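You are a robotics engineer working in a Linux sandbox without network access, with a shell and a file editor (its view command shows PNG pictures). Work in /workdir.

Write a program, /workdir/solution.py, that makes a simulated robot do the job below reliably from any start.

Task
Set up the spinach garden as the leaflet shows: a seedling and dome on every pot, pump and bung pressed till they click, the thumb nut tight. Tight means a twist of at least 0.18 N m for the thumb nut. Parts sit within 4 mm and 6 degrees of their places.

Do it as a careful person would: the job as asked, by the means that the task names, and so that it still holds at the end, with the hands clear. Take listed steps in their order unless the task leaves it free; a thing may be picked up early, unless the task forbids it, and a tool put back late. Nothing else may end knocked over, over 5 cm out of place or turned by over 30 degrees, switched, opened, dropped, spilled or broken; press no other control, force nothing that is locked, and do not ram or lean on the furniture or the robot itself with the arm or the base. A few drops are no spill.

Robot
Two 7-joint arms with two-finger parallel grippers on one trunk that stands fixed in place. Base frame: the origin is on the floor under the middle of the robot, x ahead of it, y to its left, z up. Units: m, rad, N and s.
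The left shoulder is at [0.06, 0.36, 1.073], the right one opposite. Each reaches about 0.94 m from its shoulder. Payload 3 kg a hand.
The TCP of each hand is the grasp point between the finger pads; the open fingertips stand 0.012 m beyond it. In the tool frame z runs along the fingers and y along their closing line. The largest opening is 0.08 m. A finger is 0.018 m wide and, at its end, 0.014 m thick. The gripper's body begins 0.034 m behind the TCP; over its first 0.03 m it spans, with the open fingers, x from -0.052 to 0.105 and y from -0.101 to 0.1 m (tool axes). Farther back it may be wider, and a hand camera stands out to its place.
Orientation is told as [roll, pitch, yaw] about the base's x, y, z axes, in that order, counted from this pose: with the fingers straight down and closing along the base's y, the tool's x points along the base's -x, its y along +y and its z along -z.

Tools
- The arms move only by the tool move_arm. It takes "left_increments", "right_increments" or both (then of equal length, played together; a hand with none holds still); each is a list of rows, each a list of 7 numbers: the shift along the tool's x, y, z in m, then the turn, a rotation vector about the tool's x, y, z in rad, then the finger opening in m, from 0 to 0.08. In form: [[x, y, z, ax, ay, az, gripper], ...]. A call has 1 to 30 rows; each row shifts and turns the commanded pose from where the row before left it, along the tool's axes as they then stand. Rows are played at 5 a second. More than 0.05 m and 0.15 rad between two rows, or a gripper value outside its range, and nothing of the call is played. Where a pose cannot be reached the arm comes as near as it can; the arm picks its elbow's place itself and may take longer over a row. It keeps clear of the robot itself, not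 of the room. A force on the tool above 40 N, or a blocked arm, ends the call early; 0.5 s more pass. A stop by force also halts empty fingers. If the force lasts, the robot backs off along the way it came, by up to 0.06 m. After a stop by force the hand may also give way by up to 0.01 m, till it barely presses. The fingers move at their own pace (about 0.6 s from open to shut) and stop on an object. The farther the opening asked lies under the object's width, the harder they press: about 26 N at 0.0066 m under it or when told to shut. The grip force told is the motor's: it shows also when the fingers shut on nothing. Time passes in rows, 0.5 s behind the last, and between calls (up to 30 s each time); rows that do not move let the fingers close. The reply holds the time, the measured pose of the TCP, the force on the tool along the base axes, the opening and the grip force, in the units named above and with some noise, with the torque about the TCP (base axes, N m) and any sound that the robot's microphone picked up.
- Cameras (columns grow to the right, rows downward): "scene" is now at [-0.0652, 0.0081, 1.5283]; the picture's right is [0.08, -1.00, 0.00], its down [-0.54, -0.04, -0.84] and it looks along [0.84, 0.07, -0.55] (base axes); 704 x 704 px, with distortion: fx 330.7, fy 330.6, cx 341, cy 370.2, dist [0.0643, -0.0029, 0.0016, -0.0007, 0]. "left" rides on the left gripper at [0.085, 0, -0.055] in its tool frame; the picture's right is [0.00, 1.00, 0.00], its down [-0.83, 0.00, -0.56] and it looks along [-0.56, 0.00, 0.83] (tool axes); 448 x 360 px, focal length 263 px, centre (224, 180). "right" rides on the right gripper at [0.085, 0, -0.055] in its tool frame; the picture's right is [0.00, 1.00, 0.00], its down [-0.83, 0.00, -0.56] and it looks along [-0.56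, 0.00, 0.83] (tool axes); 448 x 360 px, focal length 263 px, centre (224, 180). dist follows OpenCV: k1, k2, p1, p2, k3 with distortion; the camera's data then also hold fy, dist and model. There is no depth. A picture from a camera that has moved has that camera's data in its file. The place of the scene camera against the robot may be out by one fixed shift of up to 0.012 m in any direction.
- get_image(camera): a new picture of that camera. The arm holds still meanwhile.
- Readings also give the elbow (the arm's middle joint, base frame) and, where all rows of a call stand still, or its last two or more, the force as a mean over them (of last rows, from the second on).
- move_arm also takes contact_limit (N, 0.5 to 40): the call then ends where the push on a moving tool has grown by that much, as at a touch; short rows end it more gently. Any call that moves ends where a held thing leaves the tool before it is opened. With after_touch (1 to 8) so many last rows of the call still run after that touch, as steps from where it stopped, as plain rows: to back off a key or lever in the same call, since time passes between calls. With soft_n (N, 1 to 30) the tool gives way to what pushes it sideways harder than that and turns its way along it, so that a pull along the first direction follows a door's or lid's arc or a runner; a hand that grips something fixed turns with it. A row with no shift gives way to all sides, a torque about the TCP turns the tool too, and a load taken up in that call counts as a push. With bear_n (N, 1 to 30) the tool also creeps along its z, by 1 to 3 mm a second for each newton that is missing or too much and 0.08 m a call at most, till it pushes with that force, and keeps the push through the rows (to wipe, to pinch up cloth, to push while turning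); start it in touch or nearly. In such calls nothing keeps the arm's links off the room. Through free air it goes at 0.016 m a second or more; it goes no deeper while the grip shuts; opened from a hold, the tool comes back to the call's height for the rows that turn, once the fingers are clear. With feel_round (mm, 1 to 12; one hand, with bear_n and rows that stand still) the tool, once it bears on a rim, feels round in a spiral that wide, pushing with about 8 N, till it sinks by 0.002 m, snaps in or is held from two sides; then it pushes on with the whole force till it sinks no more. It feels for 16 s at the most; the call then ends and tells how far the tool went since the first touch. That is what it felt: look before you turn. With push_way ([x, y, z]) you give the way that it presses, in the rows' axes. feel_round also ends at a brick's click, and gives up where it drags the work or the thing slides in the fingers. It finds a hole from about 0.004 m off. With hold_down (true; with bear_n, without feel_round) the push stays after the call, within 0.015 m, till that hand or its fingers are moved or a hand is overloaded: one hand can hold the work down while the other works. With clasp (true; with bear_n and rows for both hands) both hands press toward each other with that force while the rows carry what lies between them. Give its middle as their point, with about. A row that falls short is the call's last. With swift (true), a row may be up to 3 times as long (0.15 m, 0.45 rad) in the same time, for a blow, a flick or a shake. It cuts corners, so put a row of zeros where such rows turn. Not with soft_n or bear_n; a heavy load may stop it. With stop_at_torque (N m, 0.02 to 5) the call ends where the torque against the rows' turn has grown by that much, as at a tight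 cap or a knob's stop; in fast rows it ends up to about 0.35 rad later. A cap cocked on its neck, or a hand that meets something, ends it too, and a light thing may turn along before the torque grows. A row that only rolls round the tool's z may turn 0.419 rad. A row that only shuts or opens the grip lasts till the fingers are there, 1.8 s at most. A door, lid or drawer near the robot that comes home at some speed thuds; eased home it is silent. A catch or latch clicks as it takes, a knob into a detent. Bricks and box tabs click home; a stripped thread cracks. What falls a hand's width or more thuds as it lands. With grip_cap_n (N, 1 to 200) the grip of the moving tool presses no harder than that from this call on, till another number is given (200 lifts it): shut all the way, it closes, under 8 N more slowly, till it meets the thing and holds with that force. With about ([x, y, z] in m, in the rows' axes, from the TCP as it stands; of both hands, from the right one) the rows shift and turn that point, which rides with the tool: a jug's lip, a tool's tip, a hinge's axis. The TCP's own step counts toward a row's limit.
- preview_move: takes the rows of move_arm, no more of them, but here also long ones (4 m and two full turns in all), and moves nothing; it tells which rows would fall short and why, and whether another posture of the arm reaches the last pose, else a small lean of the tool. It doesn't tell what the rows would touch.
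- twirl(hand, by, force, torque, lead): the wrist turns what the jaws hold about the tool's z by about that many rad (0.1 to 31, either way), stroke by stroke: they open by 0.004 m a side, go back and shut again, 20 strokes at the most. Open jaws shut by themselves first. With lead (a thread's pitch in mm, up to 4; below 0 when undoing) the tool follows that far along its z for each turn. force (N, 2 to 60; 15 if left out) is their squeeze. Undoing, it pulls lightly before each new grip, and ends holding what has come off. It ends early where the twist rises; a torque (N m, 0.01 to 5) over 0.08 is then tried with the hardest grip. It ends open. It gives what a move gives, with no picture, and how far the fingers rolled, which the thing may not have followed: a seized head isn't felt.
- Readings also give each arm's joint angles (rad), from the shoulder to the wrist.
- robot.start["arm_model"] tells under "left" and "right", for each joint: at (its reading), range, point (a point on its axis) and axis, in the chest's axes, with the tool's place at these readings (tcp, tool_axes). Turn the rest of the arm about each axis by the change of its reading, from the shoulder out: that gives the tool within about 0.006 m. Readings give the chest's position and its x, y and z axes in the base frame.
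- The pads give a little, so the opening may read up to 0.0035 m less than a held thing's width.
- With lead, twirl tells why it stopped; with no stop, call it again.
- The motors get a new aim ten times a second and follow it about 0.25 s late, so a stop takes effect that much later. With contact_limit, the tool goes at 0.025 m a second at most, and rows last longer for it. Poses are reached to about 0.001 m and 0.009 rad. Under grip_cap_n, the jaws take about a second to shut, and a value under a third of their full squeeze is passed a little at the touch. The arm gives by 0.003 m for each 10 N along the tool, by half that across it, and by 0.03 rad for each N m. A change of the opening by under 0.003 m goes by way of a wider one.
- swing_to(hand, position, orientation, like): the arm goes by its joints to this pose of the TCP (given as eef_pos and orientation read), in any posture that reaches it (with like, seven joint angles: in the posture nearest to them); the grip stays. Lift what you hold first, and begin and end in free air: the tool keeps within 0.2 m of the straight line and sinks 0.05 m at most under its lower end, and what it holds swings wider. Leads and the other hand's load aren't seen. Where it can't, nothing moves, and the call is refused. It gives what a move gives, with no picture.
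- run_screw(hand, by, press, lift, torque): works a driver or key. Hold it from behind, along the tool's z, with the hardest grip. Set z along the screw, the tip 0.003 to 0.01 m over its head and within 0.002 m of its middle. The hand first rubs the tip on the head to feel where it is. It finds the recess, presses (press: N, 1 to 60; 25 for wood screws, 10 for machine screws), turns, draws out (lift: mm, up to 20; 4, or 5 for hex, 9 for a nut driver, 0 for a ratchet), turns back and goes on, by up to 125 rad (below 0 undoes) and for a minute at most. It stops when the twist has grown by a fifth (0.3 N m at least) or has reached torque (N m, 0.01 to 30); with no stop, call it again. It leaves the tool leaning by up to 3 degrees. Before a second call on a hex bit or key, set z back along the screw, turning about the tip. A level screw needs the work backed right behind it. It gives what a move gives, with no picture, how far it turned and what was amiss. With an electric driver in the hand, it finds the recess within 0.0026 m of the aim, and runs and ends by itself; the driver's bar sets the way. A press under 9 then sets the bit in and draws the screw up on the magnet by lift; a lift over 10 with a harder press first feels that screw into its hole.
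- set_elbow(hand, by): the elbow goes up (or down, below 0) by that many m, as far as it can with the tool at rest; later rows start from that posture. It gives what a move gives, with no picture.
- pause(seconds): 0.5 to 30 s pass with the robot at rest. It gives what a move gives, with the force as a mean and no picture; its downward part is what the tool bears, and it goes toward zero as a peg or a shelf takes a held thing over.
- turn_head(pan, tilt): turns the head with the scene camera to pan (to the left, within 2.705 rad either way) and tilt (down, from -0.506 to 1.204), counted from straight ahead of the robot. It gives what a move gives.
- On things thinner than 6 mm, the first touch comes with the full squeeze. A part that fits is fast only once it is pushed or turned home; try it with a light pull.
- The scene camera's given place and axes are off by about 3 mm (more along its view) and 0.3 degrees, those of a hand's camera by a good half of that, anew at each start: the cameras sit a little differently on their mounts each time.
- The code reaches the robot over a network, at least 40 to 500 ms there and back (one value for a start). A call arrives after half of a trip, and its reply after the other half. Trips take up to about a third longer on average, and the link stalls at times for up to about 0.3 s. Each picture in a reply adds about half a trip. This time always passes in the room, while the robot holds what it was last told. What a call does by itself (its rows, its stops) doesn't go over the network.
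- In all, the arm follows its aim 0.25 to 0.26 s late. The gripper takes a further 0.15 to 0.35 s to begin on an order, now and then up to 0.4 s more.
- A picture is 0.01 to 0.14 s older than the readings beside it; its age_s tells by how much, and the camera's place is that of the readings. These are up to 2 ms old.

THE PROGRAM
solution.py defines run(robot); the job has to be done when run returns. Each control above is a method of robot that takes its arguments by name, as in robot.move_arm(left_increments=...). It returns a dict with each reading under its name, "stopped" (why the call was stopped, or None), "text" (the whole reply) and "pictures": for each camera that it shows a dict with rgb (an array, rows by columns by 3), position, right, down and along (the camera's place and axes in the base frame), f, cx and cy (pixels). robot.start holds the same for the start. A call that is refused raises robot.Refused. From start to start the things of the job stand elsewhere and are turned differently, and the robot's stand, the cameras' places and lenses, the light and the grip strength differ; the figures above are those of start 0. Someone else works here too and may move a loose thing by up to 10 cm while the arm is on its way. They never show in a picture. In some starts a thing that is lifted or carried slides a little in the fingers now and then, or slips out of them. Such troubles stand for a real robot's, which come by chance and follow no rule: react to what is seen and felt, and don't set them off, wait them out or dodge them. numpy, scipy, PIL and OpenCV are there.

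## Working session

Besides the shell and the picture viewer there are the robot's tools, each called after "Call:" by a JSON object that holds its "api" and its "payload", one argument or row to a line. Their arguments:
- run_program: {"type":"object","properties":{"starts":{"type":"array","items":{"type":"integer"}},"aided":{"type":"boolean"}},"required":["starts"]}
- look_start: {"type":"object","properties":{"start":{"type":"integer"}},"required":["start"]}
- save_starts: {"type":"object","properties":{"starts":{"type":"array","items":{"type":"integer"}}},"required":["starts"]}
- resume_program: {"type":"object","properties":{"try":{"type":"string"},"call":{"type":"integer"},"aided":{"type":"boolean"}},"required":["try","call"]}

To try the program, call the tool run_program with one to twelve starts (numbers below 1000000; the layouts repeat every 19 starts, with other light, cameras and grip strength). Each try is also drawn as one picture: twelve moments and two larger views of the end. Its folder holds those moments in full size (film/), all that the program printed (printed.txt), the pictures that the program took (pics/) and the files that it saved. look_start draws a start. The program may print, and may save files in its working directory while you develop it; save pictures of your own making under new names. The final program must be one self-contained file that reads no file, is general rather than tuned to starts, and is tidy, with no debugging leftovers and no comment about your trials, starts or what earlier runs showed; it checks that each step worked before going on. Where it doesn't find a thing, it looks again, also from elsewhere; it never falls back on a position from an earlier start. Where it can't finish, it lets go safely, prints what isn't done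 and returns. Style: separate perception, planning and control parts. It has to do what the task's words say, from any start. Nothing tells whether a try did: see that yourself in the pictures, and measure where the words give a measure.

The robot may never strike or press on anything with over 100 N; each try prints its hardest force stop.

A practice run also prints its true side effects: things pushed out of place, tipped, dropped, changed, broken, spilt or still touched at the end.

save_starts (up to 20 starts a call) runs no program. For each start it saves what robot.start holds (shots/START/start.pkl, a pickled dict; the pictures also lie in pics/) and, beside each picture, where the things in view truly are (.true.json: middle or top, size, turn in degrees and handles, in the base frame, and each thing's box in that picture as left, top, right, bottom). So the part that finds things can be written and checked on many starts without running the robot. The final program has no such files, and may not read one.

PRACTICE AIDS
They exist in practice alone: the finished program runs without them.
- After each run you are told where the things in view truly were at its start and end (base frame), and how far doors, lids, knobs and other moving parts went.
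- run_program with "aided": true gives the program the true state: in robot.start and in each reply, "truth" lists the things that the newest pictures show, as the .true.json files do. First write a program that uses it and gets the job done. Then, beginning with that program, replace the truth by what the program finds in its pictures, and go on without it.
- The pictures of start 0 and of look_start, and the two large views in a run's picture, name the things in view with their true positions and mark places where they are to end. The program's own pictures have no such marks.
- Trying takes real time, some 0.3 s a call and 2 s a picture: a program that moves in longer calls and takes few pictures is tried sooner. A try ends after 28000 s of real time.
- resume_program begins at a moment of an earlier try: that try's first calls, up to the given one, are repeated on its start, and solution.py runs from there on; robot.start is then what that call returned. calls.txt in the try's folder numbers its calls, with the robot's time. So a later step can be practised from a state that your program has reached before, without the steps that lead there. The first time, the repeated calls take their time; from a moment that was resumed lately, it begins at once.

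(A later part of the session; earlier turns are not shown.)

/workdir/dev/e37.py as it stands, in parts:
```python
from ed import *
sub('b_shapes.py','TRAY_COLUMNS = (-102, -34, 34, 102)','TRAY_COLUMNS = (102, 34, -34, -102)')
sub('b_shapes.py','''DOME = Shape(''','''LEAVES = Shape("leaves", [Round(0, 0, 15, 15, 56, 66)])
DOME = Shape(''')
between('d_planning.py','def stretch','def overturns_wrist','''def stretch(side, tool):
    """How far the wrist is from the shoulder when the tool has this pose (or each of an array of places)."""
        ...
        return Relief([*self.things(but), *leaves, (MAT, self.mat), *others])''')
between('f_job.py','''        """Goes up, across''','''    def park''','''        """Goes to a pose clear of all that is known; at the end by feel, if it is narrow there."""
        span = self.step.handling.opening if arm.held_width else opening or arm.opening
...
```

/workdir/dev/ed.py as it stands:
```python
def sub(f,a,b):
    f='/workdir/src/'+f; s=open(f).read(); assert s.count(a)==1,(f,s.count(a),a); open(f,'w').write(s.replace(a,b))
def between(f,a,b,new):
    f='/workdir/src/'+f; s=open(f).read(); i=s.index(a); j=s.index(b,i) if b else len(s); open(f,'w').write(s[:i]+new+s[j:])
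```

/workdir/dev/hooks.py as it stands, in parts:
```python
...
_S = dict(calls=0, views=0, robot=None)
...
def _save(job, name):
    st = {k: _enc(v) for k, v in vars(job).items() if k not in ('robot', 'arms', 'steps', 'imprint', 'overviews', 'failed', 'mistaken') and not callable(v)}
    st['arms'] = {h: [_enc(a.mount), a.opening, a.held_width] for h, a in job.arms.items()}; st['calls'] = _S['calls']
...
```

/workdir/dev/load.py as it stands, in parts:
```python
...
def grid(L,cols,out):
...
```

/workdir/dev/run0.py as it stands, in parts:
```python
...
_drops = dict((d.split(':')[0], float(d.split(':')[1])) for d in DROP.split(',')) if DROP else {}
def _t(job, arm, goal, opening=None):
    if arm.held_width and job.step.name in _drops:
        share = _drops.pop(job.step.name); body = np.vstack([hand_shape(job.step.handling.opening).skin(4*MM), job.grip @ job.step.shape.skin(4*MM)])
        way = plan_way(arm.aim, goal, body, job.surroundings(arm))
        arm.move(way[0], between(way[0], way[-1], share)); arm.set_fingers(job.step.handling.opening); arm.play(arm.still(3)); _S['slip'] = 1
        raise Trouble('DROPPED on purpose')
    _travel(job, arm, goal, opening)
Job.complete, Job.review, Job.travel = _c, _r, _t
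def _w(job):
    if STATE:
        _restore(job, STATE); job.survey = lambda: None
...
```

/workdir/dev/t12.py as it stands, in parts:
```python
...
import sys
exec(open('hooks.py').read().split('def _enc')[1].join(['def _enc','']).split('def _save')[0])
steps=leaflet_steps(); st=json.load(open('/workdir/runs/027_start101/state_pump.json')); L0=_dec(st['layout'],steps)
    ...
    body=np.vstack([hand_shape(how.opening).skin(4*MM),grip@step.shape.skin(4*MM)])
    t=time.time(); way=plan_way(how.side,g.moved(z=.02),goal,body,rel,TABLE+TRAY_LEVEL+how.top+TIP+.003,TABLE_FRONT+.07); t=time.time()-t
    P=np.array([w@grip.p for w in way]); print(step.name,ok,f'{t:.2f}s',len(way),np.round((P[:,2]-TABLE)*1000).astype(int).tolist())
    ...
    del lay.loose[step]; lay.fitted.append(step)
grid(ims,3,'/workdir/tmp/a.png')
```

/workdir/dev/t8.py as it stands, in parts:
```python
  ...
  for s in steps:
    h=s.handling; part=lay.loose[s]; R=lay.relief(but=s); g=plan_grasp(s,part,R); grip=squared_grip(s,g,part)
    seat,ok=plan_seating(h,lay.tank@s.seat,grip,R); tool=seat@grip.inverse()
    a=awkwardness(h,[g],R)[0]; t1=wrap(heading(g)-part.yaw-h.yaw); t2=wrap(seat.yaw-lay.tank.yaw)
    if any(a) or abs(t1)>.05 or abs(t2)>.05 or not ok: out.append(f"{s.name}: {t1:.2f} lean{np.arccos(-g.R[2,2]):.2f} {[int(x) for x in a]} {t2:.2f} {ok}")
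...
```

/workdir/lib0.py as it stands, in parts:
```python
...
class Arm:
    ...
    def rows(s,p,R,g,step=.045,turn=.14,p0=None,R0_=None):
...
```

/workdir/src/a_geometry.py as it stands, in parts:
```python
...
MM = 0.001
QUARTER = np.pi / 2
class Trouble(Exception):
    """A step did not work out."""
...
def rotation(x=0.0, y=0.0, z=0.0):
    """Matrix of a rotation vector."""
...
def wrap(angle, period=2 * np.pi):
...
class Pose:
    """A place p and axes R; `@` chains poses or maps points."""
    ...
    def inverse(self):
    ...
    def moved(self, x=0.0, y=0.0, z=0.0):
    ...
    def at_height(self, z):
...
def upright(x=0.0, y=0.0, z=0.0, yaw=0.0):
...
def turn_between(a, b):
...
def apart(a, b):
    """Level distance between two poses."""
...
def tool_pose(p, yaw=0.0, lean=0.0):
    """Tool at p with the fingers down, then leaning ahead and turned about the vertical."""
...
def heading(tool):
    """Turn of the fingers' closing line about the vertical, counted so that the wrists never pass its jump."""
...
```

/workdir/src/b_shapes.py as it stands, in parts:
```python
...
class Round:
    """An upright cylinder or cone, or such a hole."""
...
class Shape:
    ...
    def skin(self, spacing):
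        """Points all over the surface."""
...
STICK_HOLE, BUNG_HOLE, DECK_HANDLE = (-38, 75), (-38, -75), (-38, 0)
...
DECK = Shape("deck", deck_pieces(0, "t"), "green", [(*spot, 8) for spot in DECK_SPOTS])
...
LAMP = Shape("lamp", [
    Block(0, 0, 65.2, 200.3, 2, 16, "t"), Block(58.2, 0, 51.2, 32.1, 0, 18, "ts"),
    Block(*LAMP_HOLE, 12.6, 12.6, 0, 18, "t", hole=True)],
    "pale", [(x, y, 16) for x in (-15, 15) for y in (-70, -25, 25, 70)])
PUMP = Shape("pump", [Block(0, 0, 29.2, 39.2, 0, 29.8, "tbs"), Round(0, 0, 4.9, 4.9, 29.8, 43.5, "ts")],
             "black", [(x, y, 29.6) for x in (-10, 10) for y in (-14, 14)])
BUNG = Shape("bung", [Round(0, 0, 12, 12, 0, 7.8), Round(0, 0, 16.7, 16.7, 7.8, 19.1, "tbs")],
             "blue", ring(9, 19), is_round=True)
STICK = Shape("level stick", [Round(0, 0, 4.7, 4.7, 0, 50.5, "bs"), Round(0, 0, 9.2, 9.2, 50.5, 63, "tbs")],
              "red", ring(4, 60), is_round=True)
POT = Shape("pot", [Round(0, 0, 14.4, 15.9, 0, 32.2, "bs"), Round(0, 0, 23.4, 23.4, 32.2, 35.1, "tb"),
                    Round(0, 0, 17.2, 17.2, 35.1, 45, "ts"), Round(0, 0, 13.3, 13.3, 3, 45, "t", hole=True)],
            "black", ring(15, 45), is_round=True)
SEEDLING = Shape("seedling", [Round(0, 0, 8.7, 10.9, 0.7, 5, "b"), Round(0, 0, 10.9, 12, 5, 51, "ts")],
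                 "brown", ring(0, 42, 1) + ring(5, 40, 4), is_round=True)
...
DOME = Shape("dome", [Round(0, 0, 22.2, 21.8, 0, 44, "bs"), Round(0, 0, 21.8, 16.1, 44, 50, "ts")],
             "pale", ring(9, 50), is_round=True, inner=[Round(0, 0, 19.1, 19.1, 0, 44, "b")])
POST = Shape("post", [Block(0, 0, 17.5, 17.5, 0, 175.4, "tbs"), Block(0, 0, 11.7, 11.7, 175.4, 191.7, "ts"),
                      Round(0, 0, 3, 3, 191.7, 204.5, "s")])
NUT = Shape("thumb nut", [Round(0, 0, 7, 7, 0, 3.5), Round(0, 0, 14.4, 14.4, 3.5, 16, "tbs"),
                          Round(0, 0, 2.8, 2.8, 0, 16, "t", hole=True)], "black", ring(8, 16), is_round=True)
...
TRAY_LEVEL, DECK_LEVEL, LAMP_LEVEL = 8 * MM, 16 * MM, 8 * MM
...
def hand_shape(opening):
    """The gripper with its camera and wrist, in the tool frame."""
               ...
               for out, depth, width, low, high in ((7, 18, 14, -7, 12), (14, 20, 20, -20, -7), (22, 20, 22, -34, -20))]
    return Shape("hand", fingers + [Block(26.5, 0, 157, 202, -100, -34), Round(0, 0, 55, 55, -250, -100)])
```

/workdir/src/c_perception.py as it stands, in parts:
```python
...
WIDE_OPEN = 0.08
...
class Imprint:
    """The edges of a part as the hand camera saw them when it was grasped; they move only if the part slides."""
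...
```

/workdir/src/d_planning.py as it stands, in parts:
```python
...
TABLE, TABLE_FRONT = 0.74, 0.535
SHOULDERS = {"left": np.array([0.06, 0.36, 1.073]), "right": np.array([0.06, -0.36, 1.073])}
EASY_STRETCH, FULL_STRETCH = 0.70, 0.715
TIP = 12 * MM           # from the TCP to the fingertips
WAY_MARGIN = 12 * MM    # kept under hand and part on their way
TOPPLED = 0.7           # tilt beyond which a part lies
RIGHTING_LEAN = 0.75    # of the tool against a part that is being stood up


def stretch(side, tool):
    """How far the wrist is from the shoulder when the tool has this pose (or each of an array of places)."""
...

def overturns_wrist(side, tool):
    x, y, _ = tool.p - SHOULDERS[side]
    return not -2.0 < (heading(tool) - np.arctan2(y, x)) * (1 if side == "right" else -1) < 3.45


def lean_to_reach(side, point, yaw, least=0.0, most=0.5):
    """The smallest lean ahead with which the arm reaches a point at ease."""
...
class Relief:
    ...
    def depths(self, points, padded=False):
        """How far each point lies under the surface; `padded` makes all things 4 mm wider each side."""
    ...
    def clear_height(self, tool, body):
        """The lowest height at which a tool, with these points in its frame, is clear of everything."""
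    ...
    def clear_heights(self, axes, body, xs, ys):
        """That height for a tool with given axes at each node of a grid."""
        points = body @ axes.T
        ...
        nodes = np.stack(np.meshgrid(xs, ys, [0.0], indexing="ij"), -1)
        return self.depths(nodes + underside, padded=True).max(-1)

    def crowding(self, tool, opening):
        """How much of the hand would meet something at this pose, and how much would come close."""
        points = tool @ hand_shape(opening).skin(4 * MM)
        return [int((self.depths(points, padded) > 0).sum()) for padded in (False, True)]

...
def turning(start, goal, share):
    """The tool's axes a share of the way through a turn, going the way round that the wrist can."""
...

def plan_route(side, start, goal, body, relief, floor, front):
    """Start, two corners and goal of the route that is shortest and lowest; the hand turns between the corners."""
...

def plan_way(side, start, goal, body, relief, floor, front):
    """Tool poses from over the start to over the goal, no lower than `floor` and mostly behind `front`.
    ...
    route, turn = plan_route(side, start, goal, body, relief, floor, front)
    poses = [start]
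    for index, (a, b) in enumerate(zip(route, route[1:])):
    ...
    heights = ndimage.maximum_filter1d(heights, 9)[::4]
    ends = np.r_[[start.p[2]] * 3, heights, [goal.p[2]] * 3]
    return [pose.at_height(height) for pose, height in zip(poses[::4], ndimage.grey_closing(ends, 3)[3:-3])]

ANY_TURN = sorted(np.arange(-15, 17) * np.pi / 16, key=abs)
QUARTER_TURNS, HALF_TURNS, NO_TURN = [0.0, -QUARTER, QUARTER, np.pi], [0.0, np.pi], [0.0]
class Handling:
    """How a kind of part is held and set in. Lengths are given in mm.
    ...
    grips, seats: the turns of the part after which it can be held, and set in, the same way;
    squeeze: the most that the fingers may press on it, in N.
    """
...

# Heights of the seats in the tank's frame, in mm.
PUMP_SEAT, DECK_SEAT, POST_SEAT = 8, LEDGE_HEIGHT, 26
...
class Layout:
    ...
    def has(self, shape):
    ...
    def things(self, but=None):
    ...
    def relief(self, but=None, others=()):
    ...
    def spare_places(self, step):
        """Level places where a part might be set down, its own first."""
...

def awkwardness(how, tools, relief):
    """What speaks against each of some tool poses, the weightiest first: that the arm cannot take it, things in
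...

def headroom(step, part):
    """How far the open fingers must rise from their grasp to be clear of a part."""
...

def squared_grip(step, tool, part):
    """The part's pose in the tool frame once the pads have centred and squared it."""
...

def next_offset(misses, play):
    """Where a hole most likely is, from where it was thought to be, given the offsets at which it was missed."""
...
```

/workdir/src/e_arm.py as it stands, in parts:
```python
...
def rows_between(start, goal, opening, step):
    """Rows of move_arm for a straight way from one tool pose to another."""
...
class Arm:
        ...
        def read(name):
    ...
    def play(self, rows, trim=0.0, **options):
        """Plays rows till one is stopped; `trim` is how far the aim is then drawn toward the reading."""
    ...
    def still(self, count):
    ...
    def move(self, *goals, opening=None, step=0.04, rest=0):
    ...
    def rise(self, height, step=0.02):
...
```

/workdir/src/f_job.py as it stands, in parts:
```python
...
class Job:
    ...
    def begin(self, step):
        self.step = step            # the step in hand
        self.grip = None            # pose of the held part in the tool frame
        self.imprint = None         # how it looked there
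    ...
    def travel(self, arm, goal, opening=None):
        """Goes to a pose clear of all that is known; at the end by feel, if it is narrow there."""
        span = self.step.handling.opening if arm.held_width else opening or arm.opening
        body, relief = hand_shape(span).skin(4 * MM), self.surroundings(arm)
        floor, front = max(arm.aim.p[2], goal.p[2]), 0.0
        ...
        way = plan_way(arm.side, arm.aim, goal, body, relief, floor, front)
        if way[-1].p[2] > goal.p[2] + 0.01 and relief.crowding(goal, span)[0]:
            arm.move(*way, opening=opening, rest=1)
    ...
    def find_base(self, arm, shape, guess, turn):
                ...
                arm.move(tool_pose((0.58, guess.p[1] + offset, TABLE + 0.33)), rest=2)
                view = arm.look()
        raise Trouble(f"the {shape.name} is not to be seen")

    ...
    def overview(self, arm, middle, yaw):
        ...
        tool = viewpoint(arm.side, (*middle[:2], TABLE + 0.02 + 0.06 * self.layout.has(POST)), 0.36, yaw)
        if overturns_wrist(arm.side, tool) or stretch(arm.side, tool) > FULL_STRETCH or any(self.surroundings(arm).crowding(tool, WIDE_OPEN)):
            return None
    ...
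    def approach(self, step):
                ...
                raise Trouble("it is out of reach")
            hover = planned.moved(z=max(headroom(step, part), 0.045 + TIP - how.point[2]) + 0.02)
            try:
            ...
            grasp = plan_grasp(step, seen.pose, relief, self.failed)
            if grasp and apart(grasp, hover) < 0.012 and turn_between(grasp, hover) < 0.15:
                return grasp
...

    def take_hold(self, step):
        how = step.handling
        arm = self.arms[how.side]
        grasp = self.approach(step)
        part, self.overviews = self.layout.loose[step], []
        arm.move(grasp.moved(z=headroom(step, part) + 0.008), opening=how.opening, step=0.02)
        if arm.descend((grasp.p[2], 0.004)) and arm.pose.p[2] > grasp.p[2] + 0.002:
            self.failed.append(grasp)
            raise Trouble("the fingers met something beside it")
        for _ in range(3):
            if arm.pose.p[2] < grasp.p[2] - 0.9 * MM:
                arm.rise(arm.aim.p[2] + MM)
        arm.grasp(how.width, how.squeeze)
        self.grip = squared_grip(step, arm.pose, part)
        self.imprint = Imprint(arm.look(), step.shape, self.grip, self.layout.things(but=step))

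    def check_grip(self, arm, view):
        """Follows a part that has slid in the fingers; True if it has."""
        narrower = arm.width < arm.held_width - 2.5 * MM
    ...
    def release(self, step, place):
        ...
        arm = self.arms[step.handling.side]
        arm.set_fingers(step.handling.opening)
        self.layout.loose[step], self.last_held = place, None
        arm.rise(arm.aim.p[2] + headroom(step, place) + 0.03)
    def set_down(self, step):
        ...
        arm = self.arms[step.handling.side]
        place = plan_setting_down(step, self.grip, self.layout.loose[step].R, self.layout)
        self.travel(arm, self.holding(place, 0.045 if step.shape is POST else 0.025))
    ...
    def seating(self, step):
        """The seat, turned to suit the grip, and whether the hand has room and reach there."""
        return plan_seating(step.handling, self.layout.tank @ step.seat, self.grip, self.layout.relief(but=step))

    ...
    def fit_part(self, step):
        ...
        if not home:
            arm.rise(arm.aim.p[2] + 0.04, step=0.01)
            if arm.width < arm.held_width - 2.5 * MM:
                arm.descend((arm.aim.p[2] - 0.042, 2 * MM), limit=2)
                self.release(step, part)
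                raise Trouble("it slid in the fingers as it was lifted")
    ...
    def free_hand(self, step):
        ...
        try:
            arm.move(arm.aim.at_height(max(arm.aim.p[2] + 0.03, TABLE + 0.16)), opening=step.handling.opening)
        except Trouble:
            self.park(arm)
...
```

View /workdir/tmp/a.png

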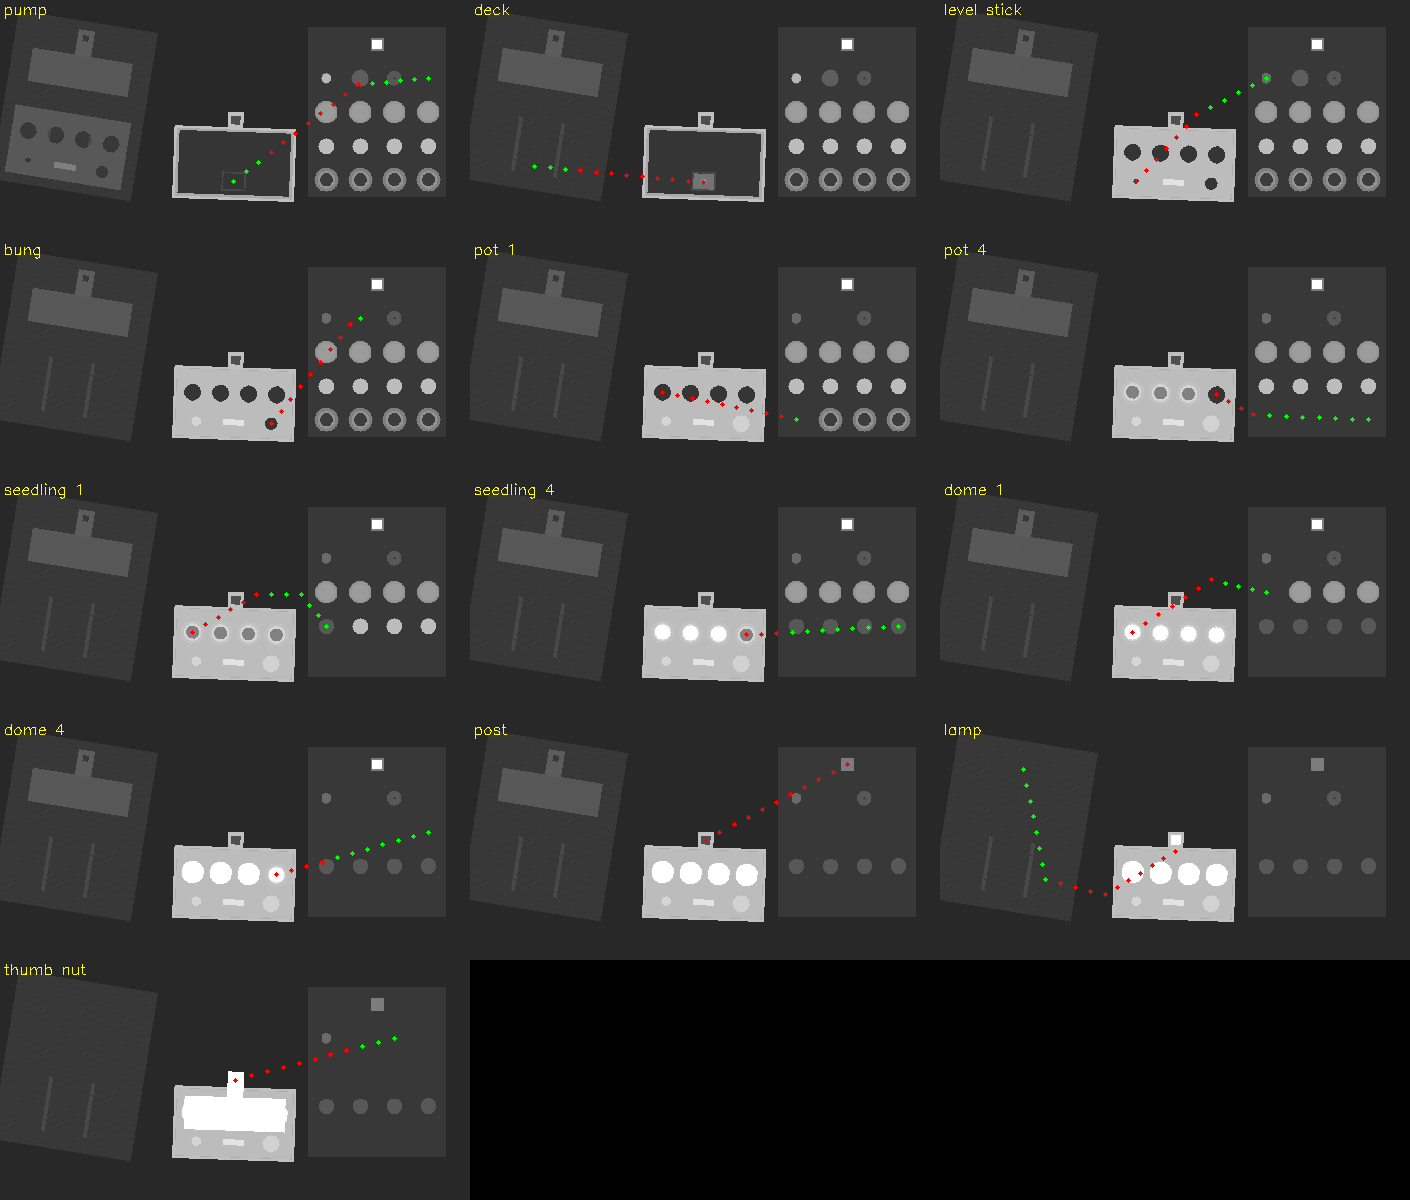

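```bash
cd /workdir/dev && cat > e38.py <<'EOF'
from ed import *
between('d_planning.py','def plan_route','    def leg','''def plan_route(side, start, goal, body, load, relief, floor):
    """Start, two corners and goal of a route that is short and low, and takes the load over clear ground.

    The hand turns between the two corners.
    """
    pitch, turn = 0.01, max(turn_between(start, goal), abs(heading(goal) - heading(start)))
    xs = np.arange(0.46, 0.97, pitch)
    ys = np.arange(max(min(start.p[1], goal.p[1]) - 0.1, -0.56), max(start.p[1], goal.p[1]) + 0.1, pitch)
    x, y = np.meshgrid(xs, ys, indexing="ij")
    costs = []
    for share in np.linspace(0, 1, 2 + int(turn / 0.4)):
        axes = turning(start, goal, share)
        heights = np.maximum(relief.clear_heights(axes, body, xs, ys) + WAY_MARGIN, floor)
        cost = heights - floor + 0.03 + 0.3 * (stretch(side, Pose(np.dstack([x, y, heights]), axes)) > EASY_STRETCH + 0.005)
        if len(load):
            outline = load @ axes.T * (1, 1, 0)
            cost += 0.15 * (relief.clear_heights(np.eye(3), outline, xs, ys) > TABLE + 0.03)
            cost += 0.3 * (x + outline[:, 0].mean() < TABLE_FRONT + 0.065)
        costs.append(cost)

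''')
sub('d_planning.py','''        """That height for a tool with given axes at each node of a grid."""''','''        """That height for a tool with given axes near each node of a grid."""''')
sub('d_planning.py','return self.depths(nodes + underside, padded=True).max(-1)','return cv2.dilate(self.depths(nodes + underside, padded=True).max(-1), np.ones((3, 3)))')
between('d_planning.py','def plan_way','    poses = [start]','''def plan_way(side, start, goal, hand, load, relief, floor):
    """Tool poses from over the start to over the goal, above `floor` only where the points of hand and load need it."""
    body = np.vstack([hand, load])
    route, turn = plan_route(side, start, goal, body, load, relief, floor)
''')
between('d_planning.py','    ends = np.r_[[start','ANY_TURN =','''    heights = ndimage.grey_closing(np.r_[[start.p[2]] * 3, heights, [goal.p[2]] * 3], 3)[3:-3]
    heights = np.maximum(heights, np.minimum(np.maximum.accumulate(heights), goal.p[2]))
    return [pose.at_height(height) for pose, height in zip(poses[::4], heights)]


''')
between('f_job.py','''        body, relief = hand_shape(span)''','''        if way[-1].p[2]''','''        relief, load, floor = self.surroundings(arm), np.zeros((0, 3)), max(arm.aim.p[2], goal.p[2])
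        if arm.held_width:
            load = self.grip @ self.step.shape.skin(4 * MM)
            floor = TABLE + TRAY_LEVEL + self.step.handling.top + TIP + 3 * MM
        way = plan_way(arm.side, arm.aim, goal, hand_points(span), load, relief, floor)
''')
sub('d_planning.py','tool @ hand_shape(opening).skin(4 * MM)','tool @ hand_points(opening)')
sub('b_shapes.py','''Round(0, 0, 55, 55, -250, -100)])''','''Round(0, 0, 55, 55, -250, -100)])


def hand_points(opening):
    return hand_shape(opening).skin(4 * MM)''')
EOF
python3 e38.py; sed -i 's/    body=np.vstack.*//; s/goal,body,rel,TABLE+TRAY_LEVEL+how.top+TIP+.003,TABLE_FRONT+.07/goal,hand_points(how.opening),grip@step.shape.skin(4*MM),rel,TABLE+TRAY_LEVEL+how.top+TIP+.003/' t12.py; sed -i 's/^grid(ims,3/grid([cv2.resize(i,None,fx=.65,fy=.65) for i in ims],4/' t12.py; python3 t12.py
```

```text
pump True 0.31s 18 [36, 36, 39, 39, 39, 83, 83, 83, 83, 83, 88, 88, 88, 88, 88, 88, 88, 88]
deck True 0.40s 14 [29, 29, 29, 29, 29, 88, 88, 88, 88, 88, 88, 88, 88, 88]
level stick True 0.19s 12 [45, 45, 45, 45, 45, 88, 88, 88, 88, 88, 88, 88]
bung True 0.15s 13 [35, 45, 45, 45, 45, 45, 45, 88, 88, 88, 88, 88, 88]
pot 1 True 0.23s 11 [30, 88, 97, 97, 97, 97, 97, 97, 97, 97, 97]
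pot 2 True 0.19s 11 [20, 20, 20, 56, 88, 97, 97, 97, 97, 97, 97]
pot 3 True 0.22s 11 [20, 20, 20, 20, 20, 30, 88, 88, 88, 88, 88]
pot 4 True 0.24s 12 [20, 20, 20, 20, 20, 20, 20, 30, 62, 88, 88, 88]
seedling 1 True 0.20s 12 [37, 37, 45, 45, 45, 45, 87, 87, 88, 98, 98, 98]
seedling 2 True 0.19s 13 [38, 38, 38, 38, 83, 83, 83, 83, 83, 87, 94, 98, 98]
seedling 3 True 0.21s 11 [38, 38, 38, 38, 38, 38, 88, 98, 98, 98, 98]
seedling 4 True 0.24s 12 [37, 37, 37, 37, 37, 37, 37, 37, 37, 88, 98, 98]
dome 1 True 0.20s 12 [33, 49, 49, 49, 49, 60, 88, 95, 123, 123, 123, 123]
dome 2 True 0.20s 13 [33, 33, 33, 49, 60, 60, 60, 88, 88, 95, 123, 123, 123]
dome 3 True 0.21s 14 [33, 33, 33, 33, 33, 49, 49, 49, 49, 60, 95, 123, 123, 123]
dome 4 True 0.21s 11 [33, 33, 36, 36, 36, 36, 36, 88, 123, 123, 123]
post True 0.22s 13 [54, 54, 54, 54, 54, 54, 54, 54, 54, 54, 88, 88, 88]
lamp True 0.28s 14 [25, 25, 25, 25, 25, 48, 65, 86, 241, 241, 241, 241, 243, 243]
thumb nut True 0.26s 12 [22, 22, 22, 84, 178, 178, 180, 192, 207, 238, 243, 243]
```

View /workdir/tmp/a.png

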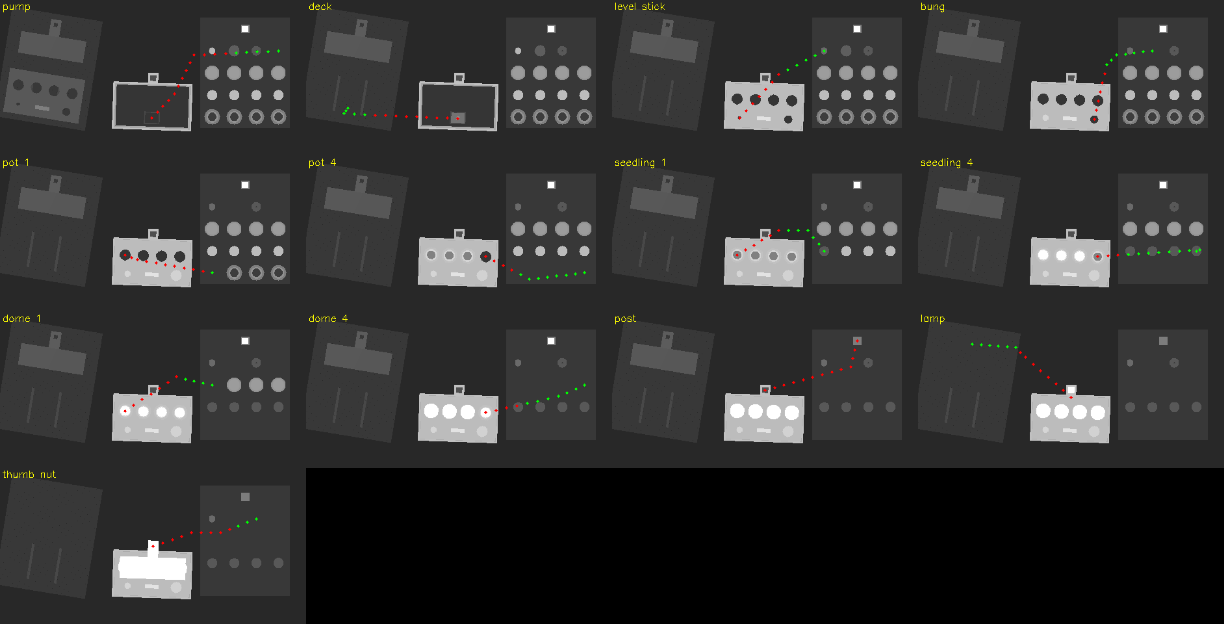

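```bash
cd /workdir/dev && cat > e39.py <<'EOF'
from ed import *
sub('d_planning.py','''RIGHTING_LEAN = 0.75    # of the tool against a part that is being stood up
''','')
sub('d_planning.py','''def overturns_wrist(side, tool):
    x, y, _ = tool.p - SHOULDERS[side]
    return not -2.0 < (heading(tool) - np.arctan2(y, x)) * (1 if side == "right" else -1) < 3.45
''','''def can_reach(side, tool):
    """Whether an arm can take a pose, without overturning its wrist or swinging its elbow far out."""
    x, y, _ = tool.p - SHOULDERS[side]
    inward = 1 if side == "right" else -1
    return bool(-2.0 < (heading(tool) - np.arctan2(y, x)) * inward < 3.45 and tool.R[1, 2] * inward < 0.45
                and stretch(side, tool) <= FULL_STRETCH)
''')
sub('f_job.py','''if overturns_wrist(arm.side, tool) or stretch(arm.side, tool) > FULL_STRETCH or any(''','''if not can_reach(arm.side, tool) or any(''')
between('d_planning.py','''    squeeze: the most that''','# Heights of the seats','''    squeeze: the most that the fingers may press on it, in N;
    waists: other heights at which it can be held when it has fallen over, with its width there.
    """

    def __init__(self, side, point, width, yaw, lean, top, entry, hover, play,
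                 grips=ANY_TURN, seats=ANY_TURN, squeeze=200, waists=()):
        self.side, self.yaw, self.lean, self.squeeze = side, yaw, lean, squeeze
        self.point, self.width, self.top = np.array(point) * MM, width * MM, top * MM
        self.entry, self.hover, self.play = entry * MM, hover * MM, play * MM
        self.grips, self.seats, self.waists = grips, seats, np.array(waists) * MM
        self.opening = self.width + FINGER_ROOM


HANDLING = {
    PUMP: Handling("right", (0, 0, 43.5), 9.8, 0, 0, 44, 8, 85, 1.2, seats=HALF_TURNS),
    DECK: Handling("left", (*DECK_HANDLE, 22), 11.4, -QUARTER, 0, 28, 10, 30, 1.0, HALF_TURNS, NO_TURN),
    STICK: Handling("right", (0, 0, 64.5), 18.4, 0, 0.15, 66, 50.5, 80, 0.9, waists=[(57, 18.4), (25, 9.4)]),
    BUNG: Handling("right", (0, 0, 22), 33.4, 0, 0, 19, 8, 30, 0.9, waists=[(13, 33.4)]),
    POT: Handling("right", (0, 0, 49.3), 34.4, QUARTER, 0, 45, 32, 58, 2.0, waists=[(18, 31.2)]),
    SEEDLING: Handling("right", (0, 0, 55.5), 24, QUARTER, 0, 70, 42, 62, 2.0, squeeze=12, waists=[(36, 23.5), (16, 23)]),
    DOME: Handling("right", (0, 0, 40), 44.2, QUARTER, 0, 50, 10, 48, 1.2, squeeze=10, waists=[(26, 44.2)]),
    POST: Handling("right", (0, 0, 174), 17.5, 0, 0.3, 205, 50, 95, 0.9, QUARTER_TURNS, QUARTER_TURNS,
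                   waists=[(95, 17.5), (140, 17.5), (50, 17.5), (15, 17.5)]),
    LAMP: Handling("left", (46, 0, 16), 32.1, 0, 0.1, 18, 16.5, 45, 1.2, NO_TURN, NO_TURN),
    NUT: Handling("right", (0, 0, 17), 28.8, 0, 0, 16, 11, 45, 1.0, waists=[(10, 28.8)]),
}

''')
sub('d_planning.py','''WAY_MARGIN =''','''FINGER_ROOM = 14 * MM   # by which the fingers open wider than a part
WAY_MARGIN =''')
between('d_planning.py','def awkwardness','def headroom','''class Grasp:
    """A tool pose, the point of the part that it holds, and the part's width there."""

    def __init__(self, tool, point, width):
        self.tool, self.point, self.width, self.opening = tool, point, width, width + FINGER_ROOM

    def is_like(self, other):
        return turn_between(self.tool, other.tool) < 0.3 and apart(self.tool, other.tool) < 0.012


def awkwardness(side, tool, opening, relief):
    """What speaks against a tool pose, the weightiest first: the arm cannot take it, things in the way, things close by."""
    return [False, *relief.crowding(tool, opening)] if can_reach(side, tool) else [True, 0, 0]


def least_awkward(costs):
    """Index of the best choice; the first and natural one may have things close by."""
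    return 0 if not any(costs[0][:-1]) else costs.index(min(costs))


def standing_grasps(how, part):
    point, slant = part @ how.point, part.R @ rotation(z=-part.yaw)
    for turn in how.grips:
        yaw = wrap(part.yaw + how.yaw + turn)
        lean = lean_to_reach(how.side, point, yaw, how.lean, 0.45) if abs(yaw) < 0.8 else 0.0
        yield Grasp(Pose(point, slant @ tool_pose(point, yaw, lean).R), how.point, how.width)


def lying_grasps(how, part, ground):
    """Grasps of a toppled part: slanting from its top end, so that it can be stood up, or else anywhere along it."""
    toward = np.arctan2(part.R[1, 2], part.R[0, 2])
    holds = [(how.point[2] - 2 * MM, how.width, toward, lean - part.tilt) for lean in RIGHTING_LEANS]
    holds += [(z, width, toward + turn, lean) for lean in (0.0, 0.3, -0.4, -0.75)
              for z, width in [*how.waists, (how.point[2], how.width)] for turn in (0, np.pi)]
    for z, width, yaw, lean in holds:
        x, y, height = part @ (0, 0, z)
        under_tcp = -(hand_points(width + FINGER_ROOM) @ tool_pose((0, 0, 0), yaw, lean).R[2]).min()
        if ground + under_tcp < height + 8 * MM:
            yield Grasp(tool_pose((x, y, max(height, ground + under_tcp + 1.5 * MM)), yaw, lean), np.array([0, 0, z]), width)


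def plan_grasp(step, part, relief, failed=()):
    """A grasp of a part from a side that is free, and unlike those that failed; None if it is out of reach."""
    how = step.handling
    if part.tilt < TOPPLED:
        choices = list(standing_grasps(how, part))
    else:
        choices = list(lying_grasps(how, part, (part @ step.shape.hull)[:, 2].min()))
    costs = []
    for grasp in choices:
        beyond, blocked, close = awkwardness(how.side, grasp.tool, grasp.opening, relief)
        costs.append([beyond, sum(map(grasp.is_like, failed)), blocked, close])
        if not any(costs[-1]):
            break
    return choices[least_awkward(costs)] if costs and not min(costs)[0] else None


''')
sub('d_planning.py','''TOPPLED =''','''RIGHTING_LEANS = (0.5, 0.62, 0.75)  # of the tool against a part that is being stood up
TOPPLED =''')
between('d_planning.py','def squared_grip','def next_offset','''def squared_grip(how, point, tool, part):
    """The part's pose in the tool frame once the pads have squared it and centred this point of it."""
    grip = tool.inverse() @ part
    if how.grips is ANY_TURN:
        across = (0, 1, 0) - grip.R[1, 2] * grip.R[:, 2]
    else:
        across = max((grip.R @ rotation(z=how.yaw + turn) @ (0, 1, 0) for turn in how.grips), key=lambda axis: axis[1])
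    R = rotation(*np.cross(across, (0, 1, 0))) @ grip.R
    return Pose((grip @ point) * (1, 0, 1) - R @ point, R)


def handiest_first(how, places, grip):
    """Poses of a held part, sorted by how near they bring the hand to its usual heading, or if it slants, to straight ahead."""
    def offset(place):
        tool = place @ grip.inverse()
        return abs(heading(tool) - (how.yaw if tool.R[2, 2] < -0.97 else 0.0))

    return sorted(places, key=offset)


def plan_seating(how, seat, grip, opening, relief):
    """A seat's pose, turned so that the hand that holds the part has room and reach; and whether it has."""
    choices = handiest_first(how, [seat @ upright(yaw=turn) for turn in how.seats], grip)
    costs = [awkwardness(how.side, choice @ grip.inverse(), opening, relief) for choice in choices]
    best = least_awkward(costs)
    return choices[best], not any(costs[best][:2])


def plan_setting_down(step, grip, opening, attitude, layout):
    """Where a held part can be set down for a better grip: standing if that can be done, else lying as it was
    taken, turned so that it can be stood up from there."""
    how, shape, relief = step.handling, step.shape, layout.relief(but=step)
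    laid = rotation(z=np.pi - np.arctan2(attitude[1, 2], attitude[0, 2])) @ attitude
    for lying, spot in itertools.product((False, True), layout.spare_places(step)):
        if shape in (DECK, LAMP):
            return spot
        if lying:
            places = [Pose(spot.p - R @ shape.middle, R) for R in (rotation(z=turn) @ laid for turn in (0.0, -0.5, -1.0, -1.5))]
            places = [place.moved(z=spot.p[2] - (place @ shape.hull)[:, 2].min()) for place in places]
        else:
            places = handiest_first(how, [spot @ upright(yaw=turn) for turn in ANY_TURN[::3]], grip)
        for place in places:
            if (relief.depths(place @ shape.hull, padded=True).max() < MM
                    and not any(awkwardness(how.side, place @ grip.inverse(), opening, relief))):
                again = plan_grasp(step, place, relief)
                if (again and not any(awkwardness(how.side, again.tool, again.opening, relief))
                        and again.tool.R[:, 2] @ place.R[:, 2] < -0.7):
                    return place
    raise Trouble("there is no room to set it down")


''')
sub('b_shapes.py','hand_shape(opening).skin(4 * MM)','hand_shape(round(opening, 3)).skin(4 * MM)')
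sub('f_job.py','''        self.grip = None            # pose''','''        self.grasp = None           # how its part was taken
        self.grip = None            # pose''')
sub('f_job.py','span = self.step.handling.opening if','span = self.grasp.opening if')
between('f_job.py','''            hover = planned.moved''','''            view = arm.look()
            seen = locate(view, step.shape, part''','''            opening = WIDE_OPEN if step.shape in (DECK, LAMP) else planned.opening
            hover = planned.tool.moved(z=max(headroom(step, part), 0.045 + TIP - how.point[2]) + 0.02)
            hover = hover.at_height(max(hover.p[2], relief.clear_height(hover, hand_points(opening)) + WAY_MARGIN))
            try:
                self.travel(arm, hover, opening)
            except Trouble:
                self.failed.append(planned)
                raise
''')
sub('f_job.py','if grasp and apart(grasp, hover) < 0.012 and turn_between(grasp, hover) < 0.15:','if grasp and apart(grasp.tool, hover) < 0.012 and turn_between(grasp.tool, hover) < 0.15:')
between('f_job.py','''    def take_hold''','''    def check_grip''','''    def take_hold(self, step):
        how, layout = step.handling, self.layout
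        arm, grasp = self.arms[how.side], self.approach(step)
        part, tool = layout.loose[step], grasp.tool
        self.grasp, self.overviews = grasp, []
        clear = max(tool.p[2] + headroom(step, part), layout.relief(but=step).clear_height(tool, hand_points(grasp.opening)))
        arm.move(tool.at_height(clear + 0.008), opening=grasp.opening, step=0.02)
        if arm.descend((tool.p[2], 0.004)) and arm.pose.p[2] > tool.p[2] + 0.002:
            self.failed.append(grasp)
            raise Trouble("the fingers met something beside it")
        for _ in range(3):
            if arm.pose.p[2] < tool.p[2] - 0.9 * MM:
                arm.rise(arm.aim.p[2] + MM)
        arm.grasp(grasp.width, how.squeeze)
        self.grip = squared_grip(how, grasp.point, arm.pose, part)
        self.imprint = Imprint(arm.look(), step.shape, self.grip, layout.things(but=step))

''')
sub('f_job.py','''        arm.set_fingers(step.handling.opening)
        self.layout.loose''','''        arm.set_fingers(self.grasp.opening)
        self.layout.loose''')
sub('f_job.py','plan_setting_down(step, self.grip, self.layout','plan_setting_down(step, self.grip, self.grasp.opening, self.layout')
sub('f_job.py','''        return plan_seating(step.handling, self.layout.tank @ step.seat, self.grip, self.layout.relief(but=step))''','''        seat, relief = self.layout.tank @ step.seat, self.layout.relief(but=step)
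        return plan_seating(step.handling, seat, self.grip, self.grasp.opening, relief)''')
sub('f_job.py','''            arm.rise(arm.aim.p[2] + 0.04, step=0.01)
            if arm.width < arm.held_width - 2.5 * MM:
                arm.descend((arm.aim.p[2] - 0.042, 2 * MM), limit=2)
''','''            floor = arm.aim.p[2]
            arm.rise(floor + (0.04 if step.shape is POST else 0.015), step=0.008)
            if arm.width < arm.held_width - 2.5 * MM:
                arm.descend((floor - 2 * MM, 2 * MM), limit=2)
''')
sub('f_job.py','''TABLE + 0.16)), opening=step.handling.opening)''','''TABLE + 0.16)),
                     opening=max(arm.opening, step.handling.opening))''')
EOF
python3 e39.py; python3 - <<'EOF'
f='t8.py'; s=open(f).read()
s=s.replace("grip=squared_grip(s,g,part)","G=g; g=G.tool; grip=squared_grip(h,G.point,g,part)").replace("grip,R); tool","grip,G.opening,R); tool").replace("awkwardness(h,[g],R)[0]","awkwardness(h.side,g,G.opening,R)[:2]")
open(f,'w').write(s)
f='hooks.py'; s=open(f).read(); s=s.replace("'failed', 'mistaken')","'failed', 'mistaken', 'grasp')"); open(f,'w').write(s)
f='run0.py'; s=open(f).read()
i=s.index("        share = _drops"); j=s.index("        raise Trouble('DROPPED")
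s=s[:i]+'''        share = _drops.pop(job.step.name)
        way = plan_way(arm.side, arm.aim, goal, hand_points(job.grasp.opening), job.grip @ job.step.shape.skin(4*MM), job.surroundings(arm), TABLE + TRAY_LEVEL + job.step.handling.top + TIP + 3*MM)
        way = way[:1 + int(share % 1 * len(way))]; at, rows = arm.aim, []
        if share > 1: way = [w.moved(z=.03 * int(share)) for w in way]
        for g in way: at, rows = g, rows + rows_between(at, g, arm.opening, .04)
        for r in rows[-3:]: r[6] = job.grasp.opening
        arm.held_width = None; arm.opening = job.grasp.opening; arm.play(rows + arm.still(2)); _S['slip'] = 1
'''+s[j:]
open(f,'w').write(s)
EOF
timeout 570 python3 t8.py | cut -c1-330
```

```text
0 [(0.82, 0.85), (0.84, 1.0), (1.0, 1.0)] []
1 [(0.85, 0.93), (0.87, 1.0), (1.0, 1.0)] []
2 [(0.75, 0.84), (0.86, 0.97), (0.99, 0.93)] []
3 [(0.9, 0.93), (0.81, 1.0), (1.0, 1.0)] []
4 [(0.89, 0.94), (0.9, 1.0), (1.0, 1.0)] []
5 [(0.89, 0.95), (0.85, 1.0), (0.94, 0.93)] []
6 [(0.89, 0.88), (0.89, 1.0), (1.0, 0.95)] []
7 [(0.8, 0.83), (0.84, 1.0), (1.0, 0.9)] []
8 [(0.68, 0.77), (0.89, 1.0), (1.0, 1.0)] []
9 [(0.92, 0.91), (0.88, 0.96), (0.95, 0.76)] []
10 [(0.91, 0.68), (0.85, 0.92), (0.95, 0.96)] []
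11 [(0.8, 0.99), (0.8, 1.0), (0.95, 1.0)] []
12 [(0.91, 0.88), (0.9, 1.0), (1.0, 0.99)] []
13 [(0.85, 1.0), (0.89, 1.0), (0.94, 0.96)] []
14 [(0.81, 0.72), (0.86, 1.0), (1.0, 0.99)] []
15 [(0.73, 0.89), (0.91, 0.97), (1.0, 1.0)] []
16 [(0.93, 0.88), (0.84, 0.98), (0.99, 0.63)] []
17 [(0.85, 0.94), (0.85, 0.99), (0.98, 1.0)] []
18 [(0.92, 1.0), (0.87, 1.0), (1.0, 1.0)] []
```

```bash
cd /workdir && python3 build.py dev
```

```text
1832 lines
```

Call:
{"api": "run_program", "payload": {
  "starts": [104,105]
}}

```text
start 104: the program ran to its end; ended at 716 s after 376 calls; force stops 0; side effects: none; picture: runs/030_start104/film.png
truly, at the start (base frame, m): garden tank middle [0.875, 0.02, 0.778], turned -89.0 degrees; planting deck middle [0.683, 0.34, 0.77], turned -100.0 degrees; net pot middle [0.618, -0.163, 0.77], turned -93.0 degrees; spinach seedling middle [0.685, -0.166, 0.781], turned -93.0 degrees; seedling dome middle [0.752, -0.169, 0.773], turned -93.0 degrees; net pot middle [0.614, -0.231, 0.77], turned -93.0 degrees; spinach seedling middle [0.681, -0.234, 0.781], turned -93.0 degrees; seedling dome middle [0.749, -0.237, 0.773], turned -93.0 degrees; net pot middle [0.611, -0.299, 0.77], turned -93.0 degrees; spinach seedling middle [0.678, -0.302, 0.781], turned -93.0 degrees; seedling dome middle [0.746, -0.305, 0.773], turned -93.0 degrees; net pot middle [0.608, -0.367, 0.77], turned -93.0 degrees; spinach seedling middle [0.675, -0.37, 0.781], turned -93.0 degrees; seedling dome middle [0.743, -0.373, 0.773], turned -93.0 degrees; level stick middle [0.82, -0.173, 0.781], turned -93.0 degrees; lamp post middle [0.882, -0.278, 0.85], turned -93.0 degrees
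truly, at the end (base frame, m): garden tank middle [0.661, 0.019, 0.778], turned -93.0 degrees; planting deck middle [0.645, 0.02, 0.82], turned -93.0 degrees; net pot middle [0.669, 0.103, 0.804], turned -93.0 degrees; spinach seedling middle [0.669, 0.104, 0.819], turned -93.0 degrees; seedling dome middle [0.669, 0.102, 0.842], turned -93.0 degrees; net pot middle [0.666, 0.047, 0.804], turned -92.0 degrees; spinach seedling middle [0.666, 0.047, 0.819], turned -92.0 degrees; seedling dome middle [0.665, 0.047, 0.842], turned -90.0 degrees; net pot middle [0.664, -0.009, 0.804], turned -94.0 degrees; spinach seedling middle [0.663, -0.008, 0.819], turned -93.0 degrees; seedling dome middle [0.664, -0.009, 0.842], turned -93.0 degrees; net pot middle [0.66, -0.064, 0.804], turned -93.0 degrees; spinach seedling middle [0.66, -0.064, 0.819], turned -93.0 degrees; seedling dome middle [0.661, -0.064, 0.842], turned -93.0 degrees; level stick middle [0.611, 0.097, 0.797], turned -93.0 degrees; lamp post middle [0.731, 0.015, 0.868], turned -93.0 degrees
y-3.2 t0.0 d[-4.7 -0.2 -0. ] m0.82 v1.00
seen thumb nut [-4.7 -0.2 -0. ] 0.0 0.82 1.0
    fit lamp: [663.   22.1 939.1] y-6.4 t1.8 d[ 0.7  3.  -0.6] m0.95 v0.86
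seen lamp [-0.8  3.1 -2.3] 1.8 0.95 0.86
  #376 t716.1 r 18  p[673.9, -250.2, 1031.1] o[0.001, -0.002, 1.571] F[-0.23, -0.07, 0.18] M[0.01, 0.04, -0.03] w79.8/0.0 ey-0.33 
ALL DONE
The garden is set up.
====================================================================================================================================================================================================================================================================================================================================================================================================================================================================================================================================================================================================================================================================================================================================================================================================================================================================================================================================================================================================================================================================================================================================================================================================================================================================================================================================================================================================================================================================================================================================================================================================================================================================================================================================================================================================================================================================================================================================================================================================================================================================================================================================================================================
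tight 0.0 0.29 #366; ALL DONE #376

start 105: the program ran to its end; ended at 752 s after 389 calls; force stops 0; side effects: none; picture: runs/030_start105/film.png
truly, at the start (base frame, m): garden tank middle [0.837, -0.013, 0.778], turned -106.0 degrees; planting deck middle [0.699, 0.348, 0.77], turned -93.0 degrees; net pot middle [0.616, -0.21, 0.77], turned -90.0 degrees; spinach seedling middle [0.683, -0.211, 0.781], turned -90.0 degrees; seedling dome middle [0.751, -0.211, 0.773], turned -90.0 degrees; net pot middle [0.616, -0.278, 0.77], turned -90.0 degrees; spinach seedling middle [0.683, -0.279, 0.781], turned -90.0 degrees; seedling dome middle [0.751, -0.279, 0.773], turned -90.0 degrees; net pot middle [0.616, -0.346, 0.77], turned -90.0 degrees; spinach seedling middle [0.683, -0.347, 0.781], turned -90.0 degrees; seedling dome middle [0.751, -0.347, 0.773], turned -90.0 degrees; net pot middle [0.615, -0.414, 0.77], turned -90.0 degrees; spinach seedling middle [0.682, -0.415, 0.781], turned -90.0 degrees; seedling dome middle [0.75, -0.415, 0.773], turned -90.0 degrees; level stick middle [0.819, -0.211, 0.781], turned -90.0 degrees; lamp post middle [0.886, -0.313, 0.85], turned -90.0 degrees
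truly, at the end (base frame, m): garden tank middle [0.659, 0.014, 0.778], turned -91.0 degrees; planting deck middle [0.645, 0.015, 0.82], turned -91.0 degrees; net pot middle [0.667, 0.099, 0.804], turned -91.0 degrees; spinach seedling middle [0.667, 0.1, 0.819], turned -91.0 degrees; seedling dome middle [0.667, 0.098, 0.842], turned -91.0 degrees; net pot middle [0.666, 0.043, 0.804], turned -91.0 degrees; spinach seedling middle [0.667, 0.044, 0.819], turned -91.0 degrees; seedling dome middle [0.667, 0.043, 0.842], turned -91.0 degrees; net pot middle [0.665, -0.014, 0.804], turned -91.0 degrees; spinach seedling middle [0.665, -0.014, 0.819], turned -91.0 degrees; seedling dome middle [0.666, -0.015, 0.842], turned -91.0 degrees; net pot middle [0.664, -0.07, 0.804], turned -91.0 degrees; spinach seedling middle [0.665, -0.07, 0.819], turned -91.0 degrees; seedling dome middle [0.665, -0.071, 0.842], turned -91.0 degrees; level stick middle [0.609, 0.091, 0.797], turned -91.0 degrees; lamp post middle [0.73, 0.013, 0.868], turned -91.0 degrees
 y-1.0 t0.0 d[-3.2 -0.1  0. ] m0.79 v1.00
seen thumb nut [-3.2 -0.1  0. ] 0.0 0.79 1.0
    fit lamp: [662.   14.8 939.6] y-2.4 t1.6 d[ 0.3  1.2 -0.1] m0.95 v0.87
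seen lamp [-1.2  1.3 -1.8] 1.6 0.95 0.87
  #389 t752.1 r 18  p[674.7, -257.5, 1029.7] o[0.004, -0.002, 1.566] F[-0.09, 0.24, -0.05] M[0.0, 0.01, -0.02] w80.1/0.1 ey-0.30 
ALL DONE
The garden is set up.
====================================================================================================================================================================================================================================================================================================================================================================================================================================================================================================================================================================================================================================================================================================================================================================================================================================================================================================================================================================================================================================================================================================================================================================================================================================================================================================================================================================================================================================================================================================================================================================================================================================================================================================================================================================================================================================================================================================================================================================================================================================================================================================================================================================================
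tight 0.0 0.24 #379; ALL DONE #389
```

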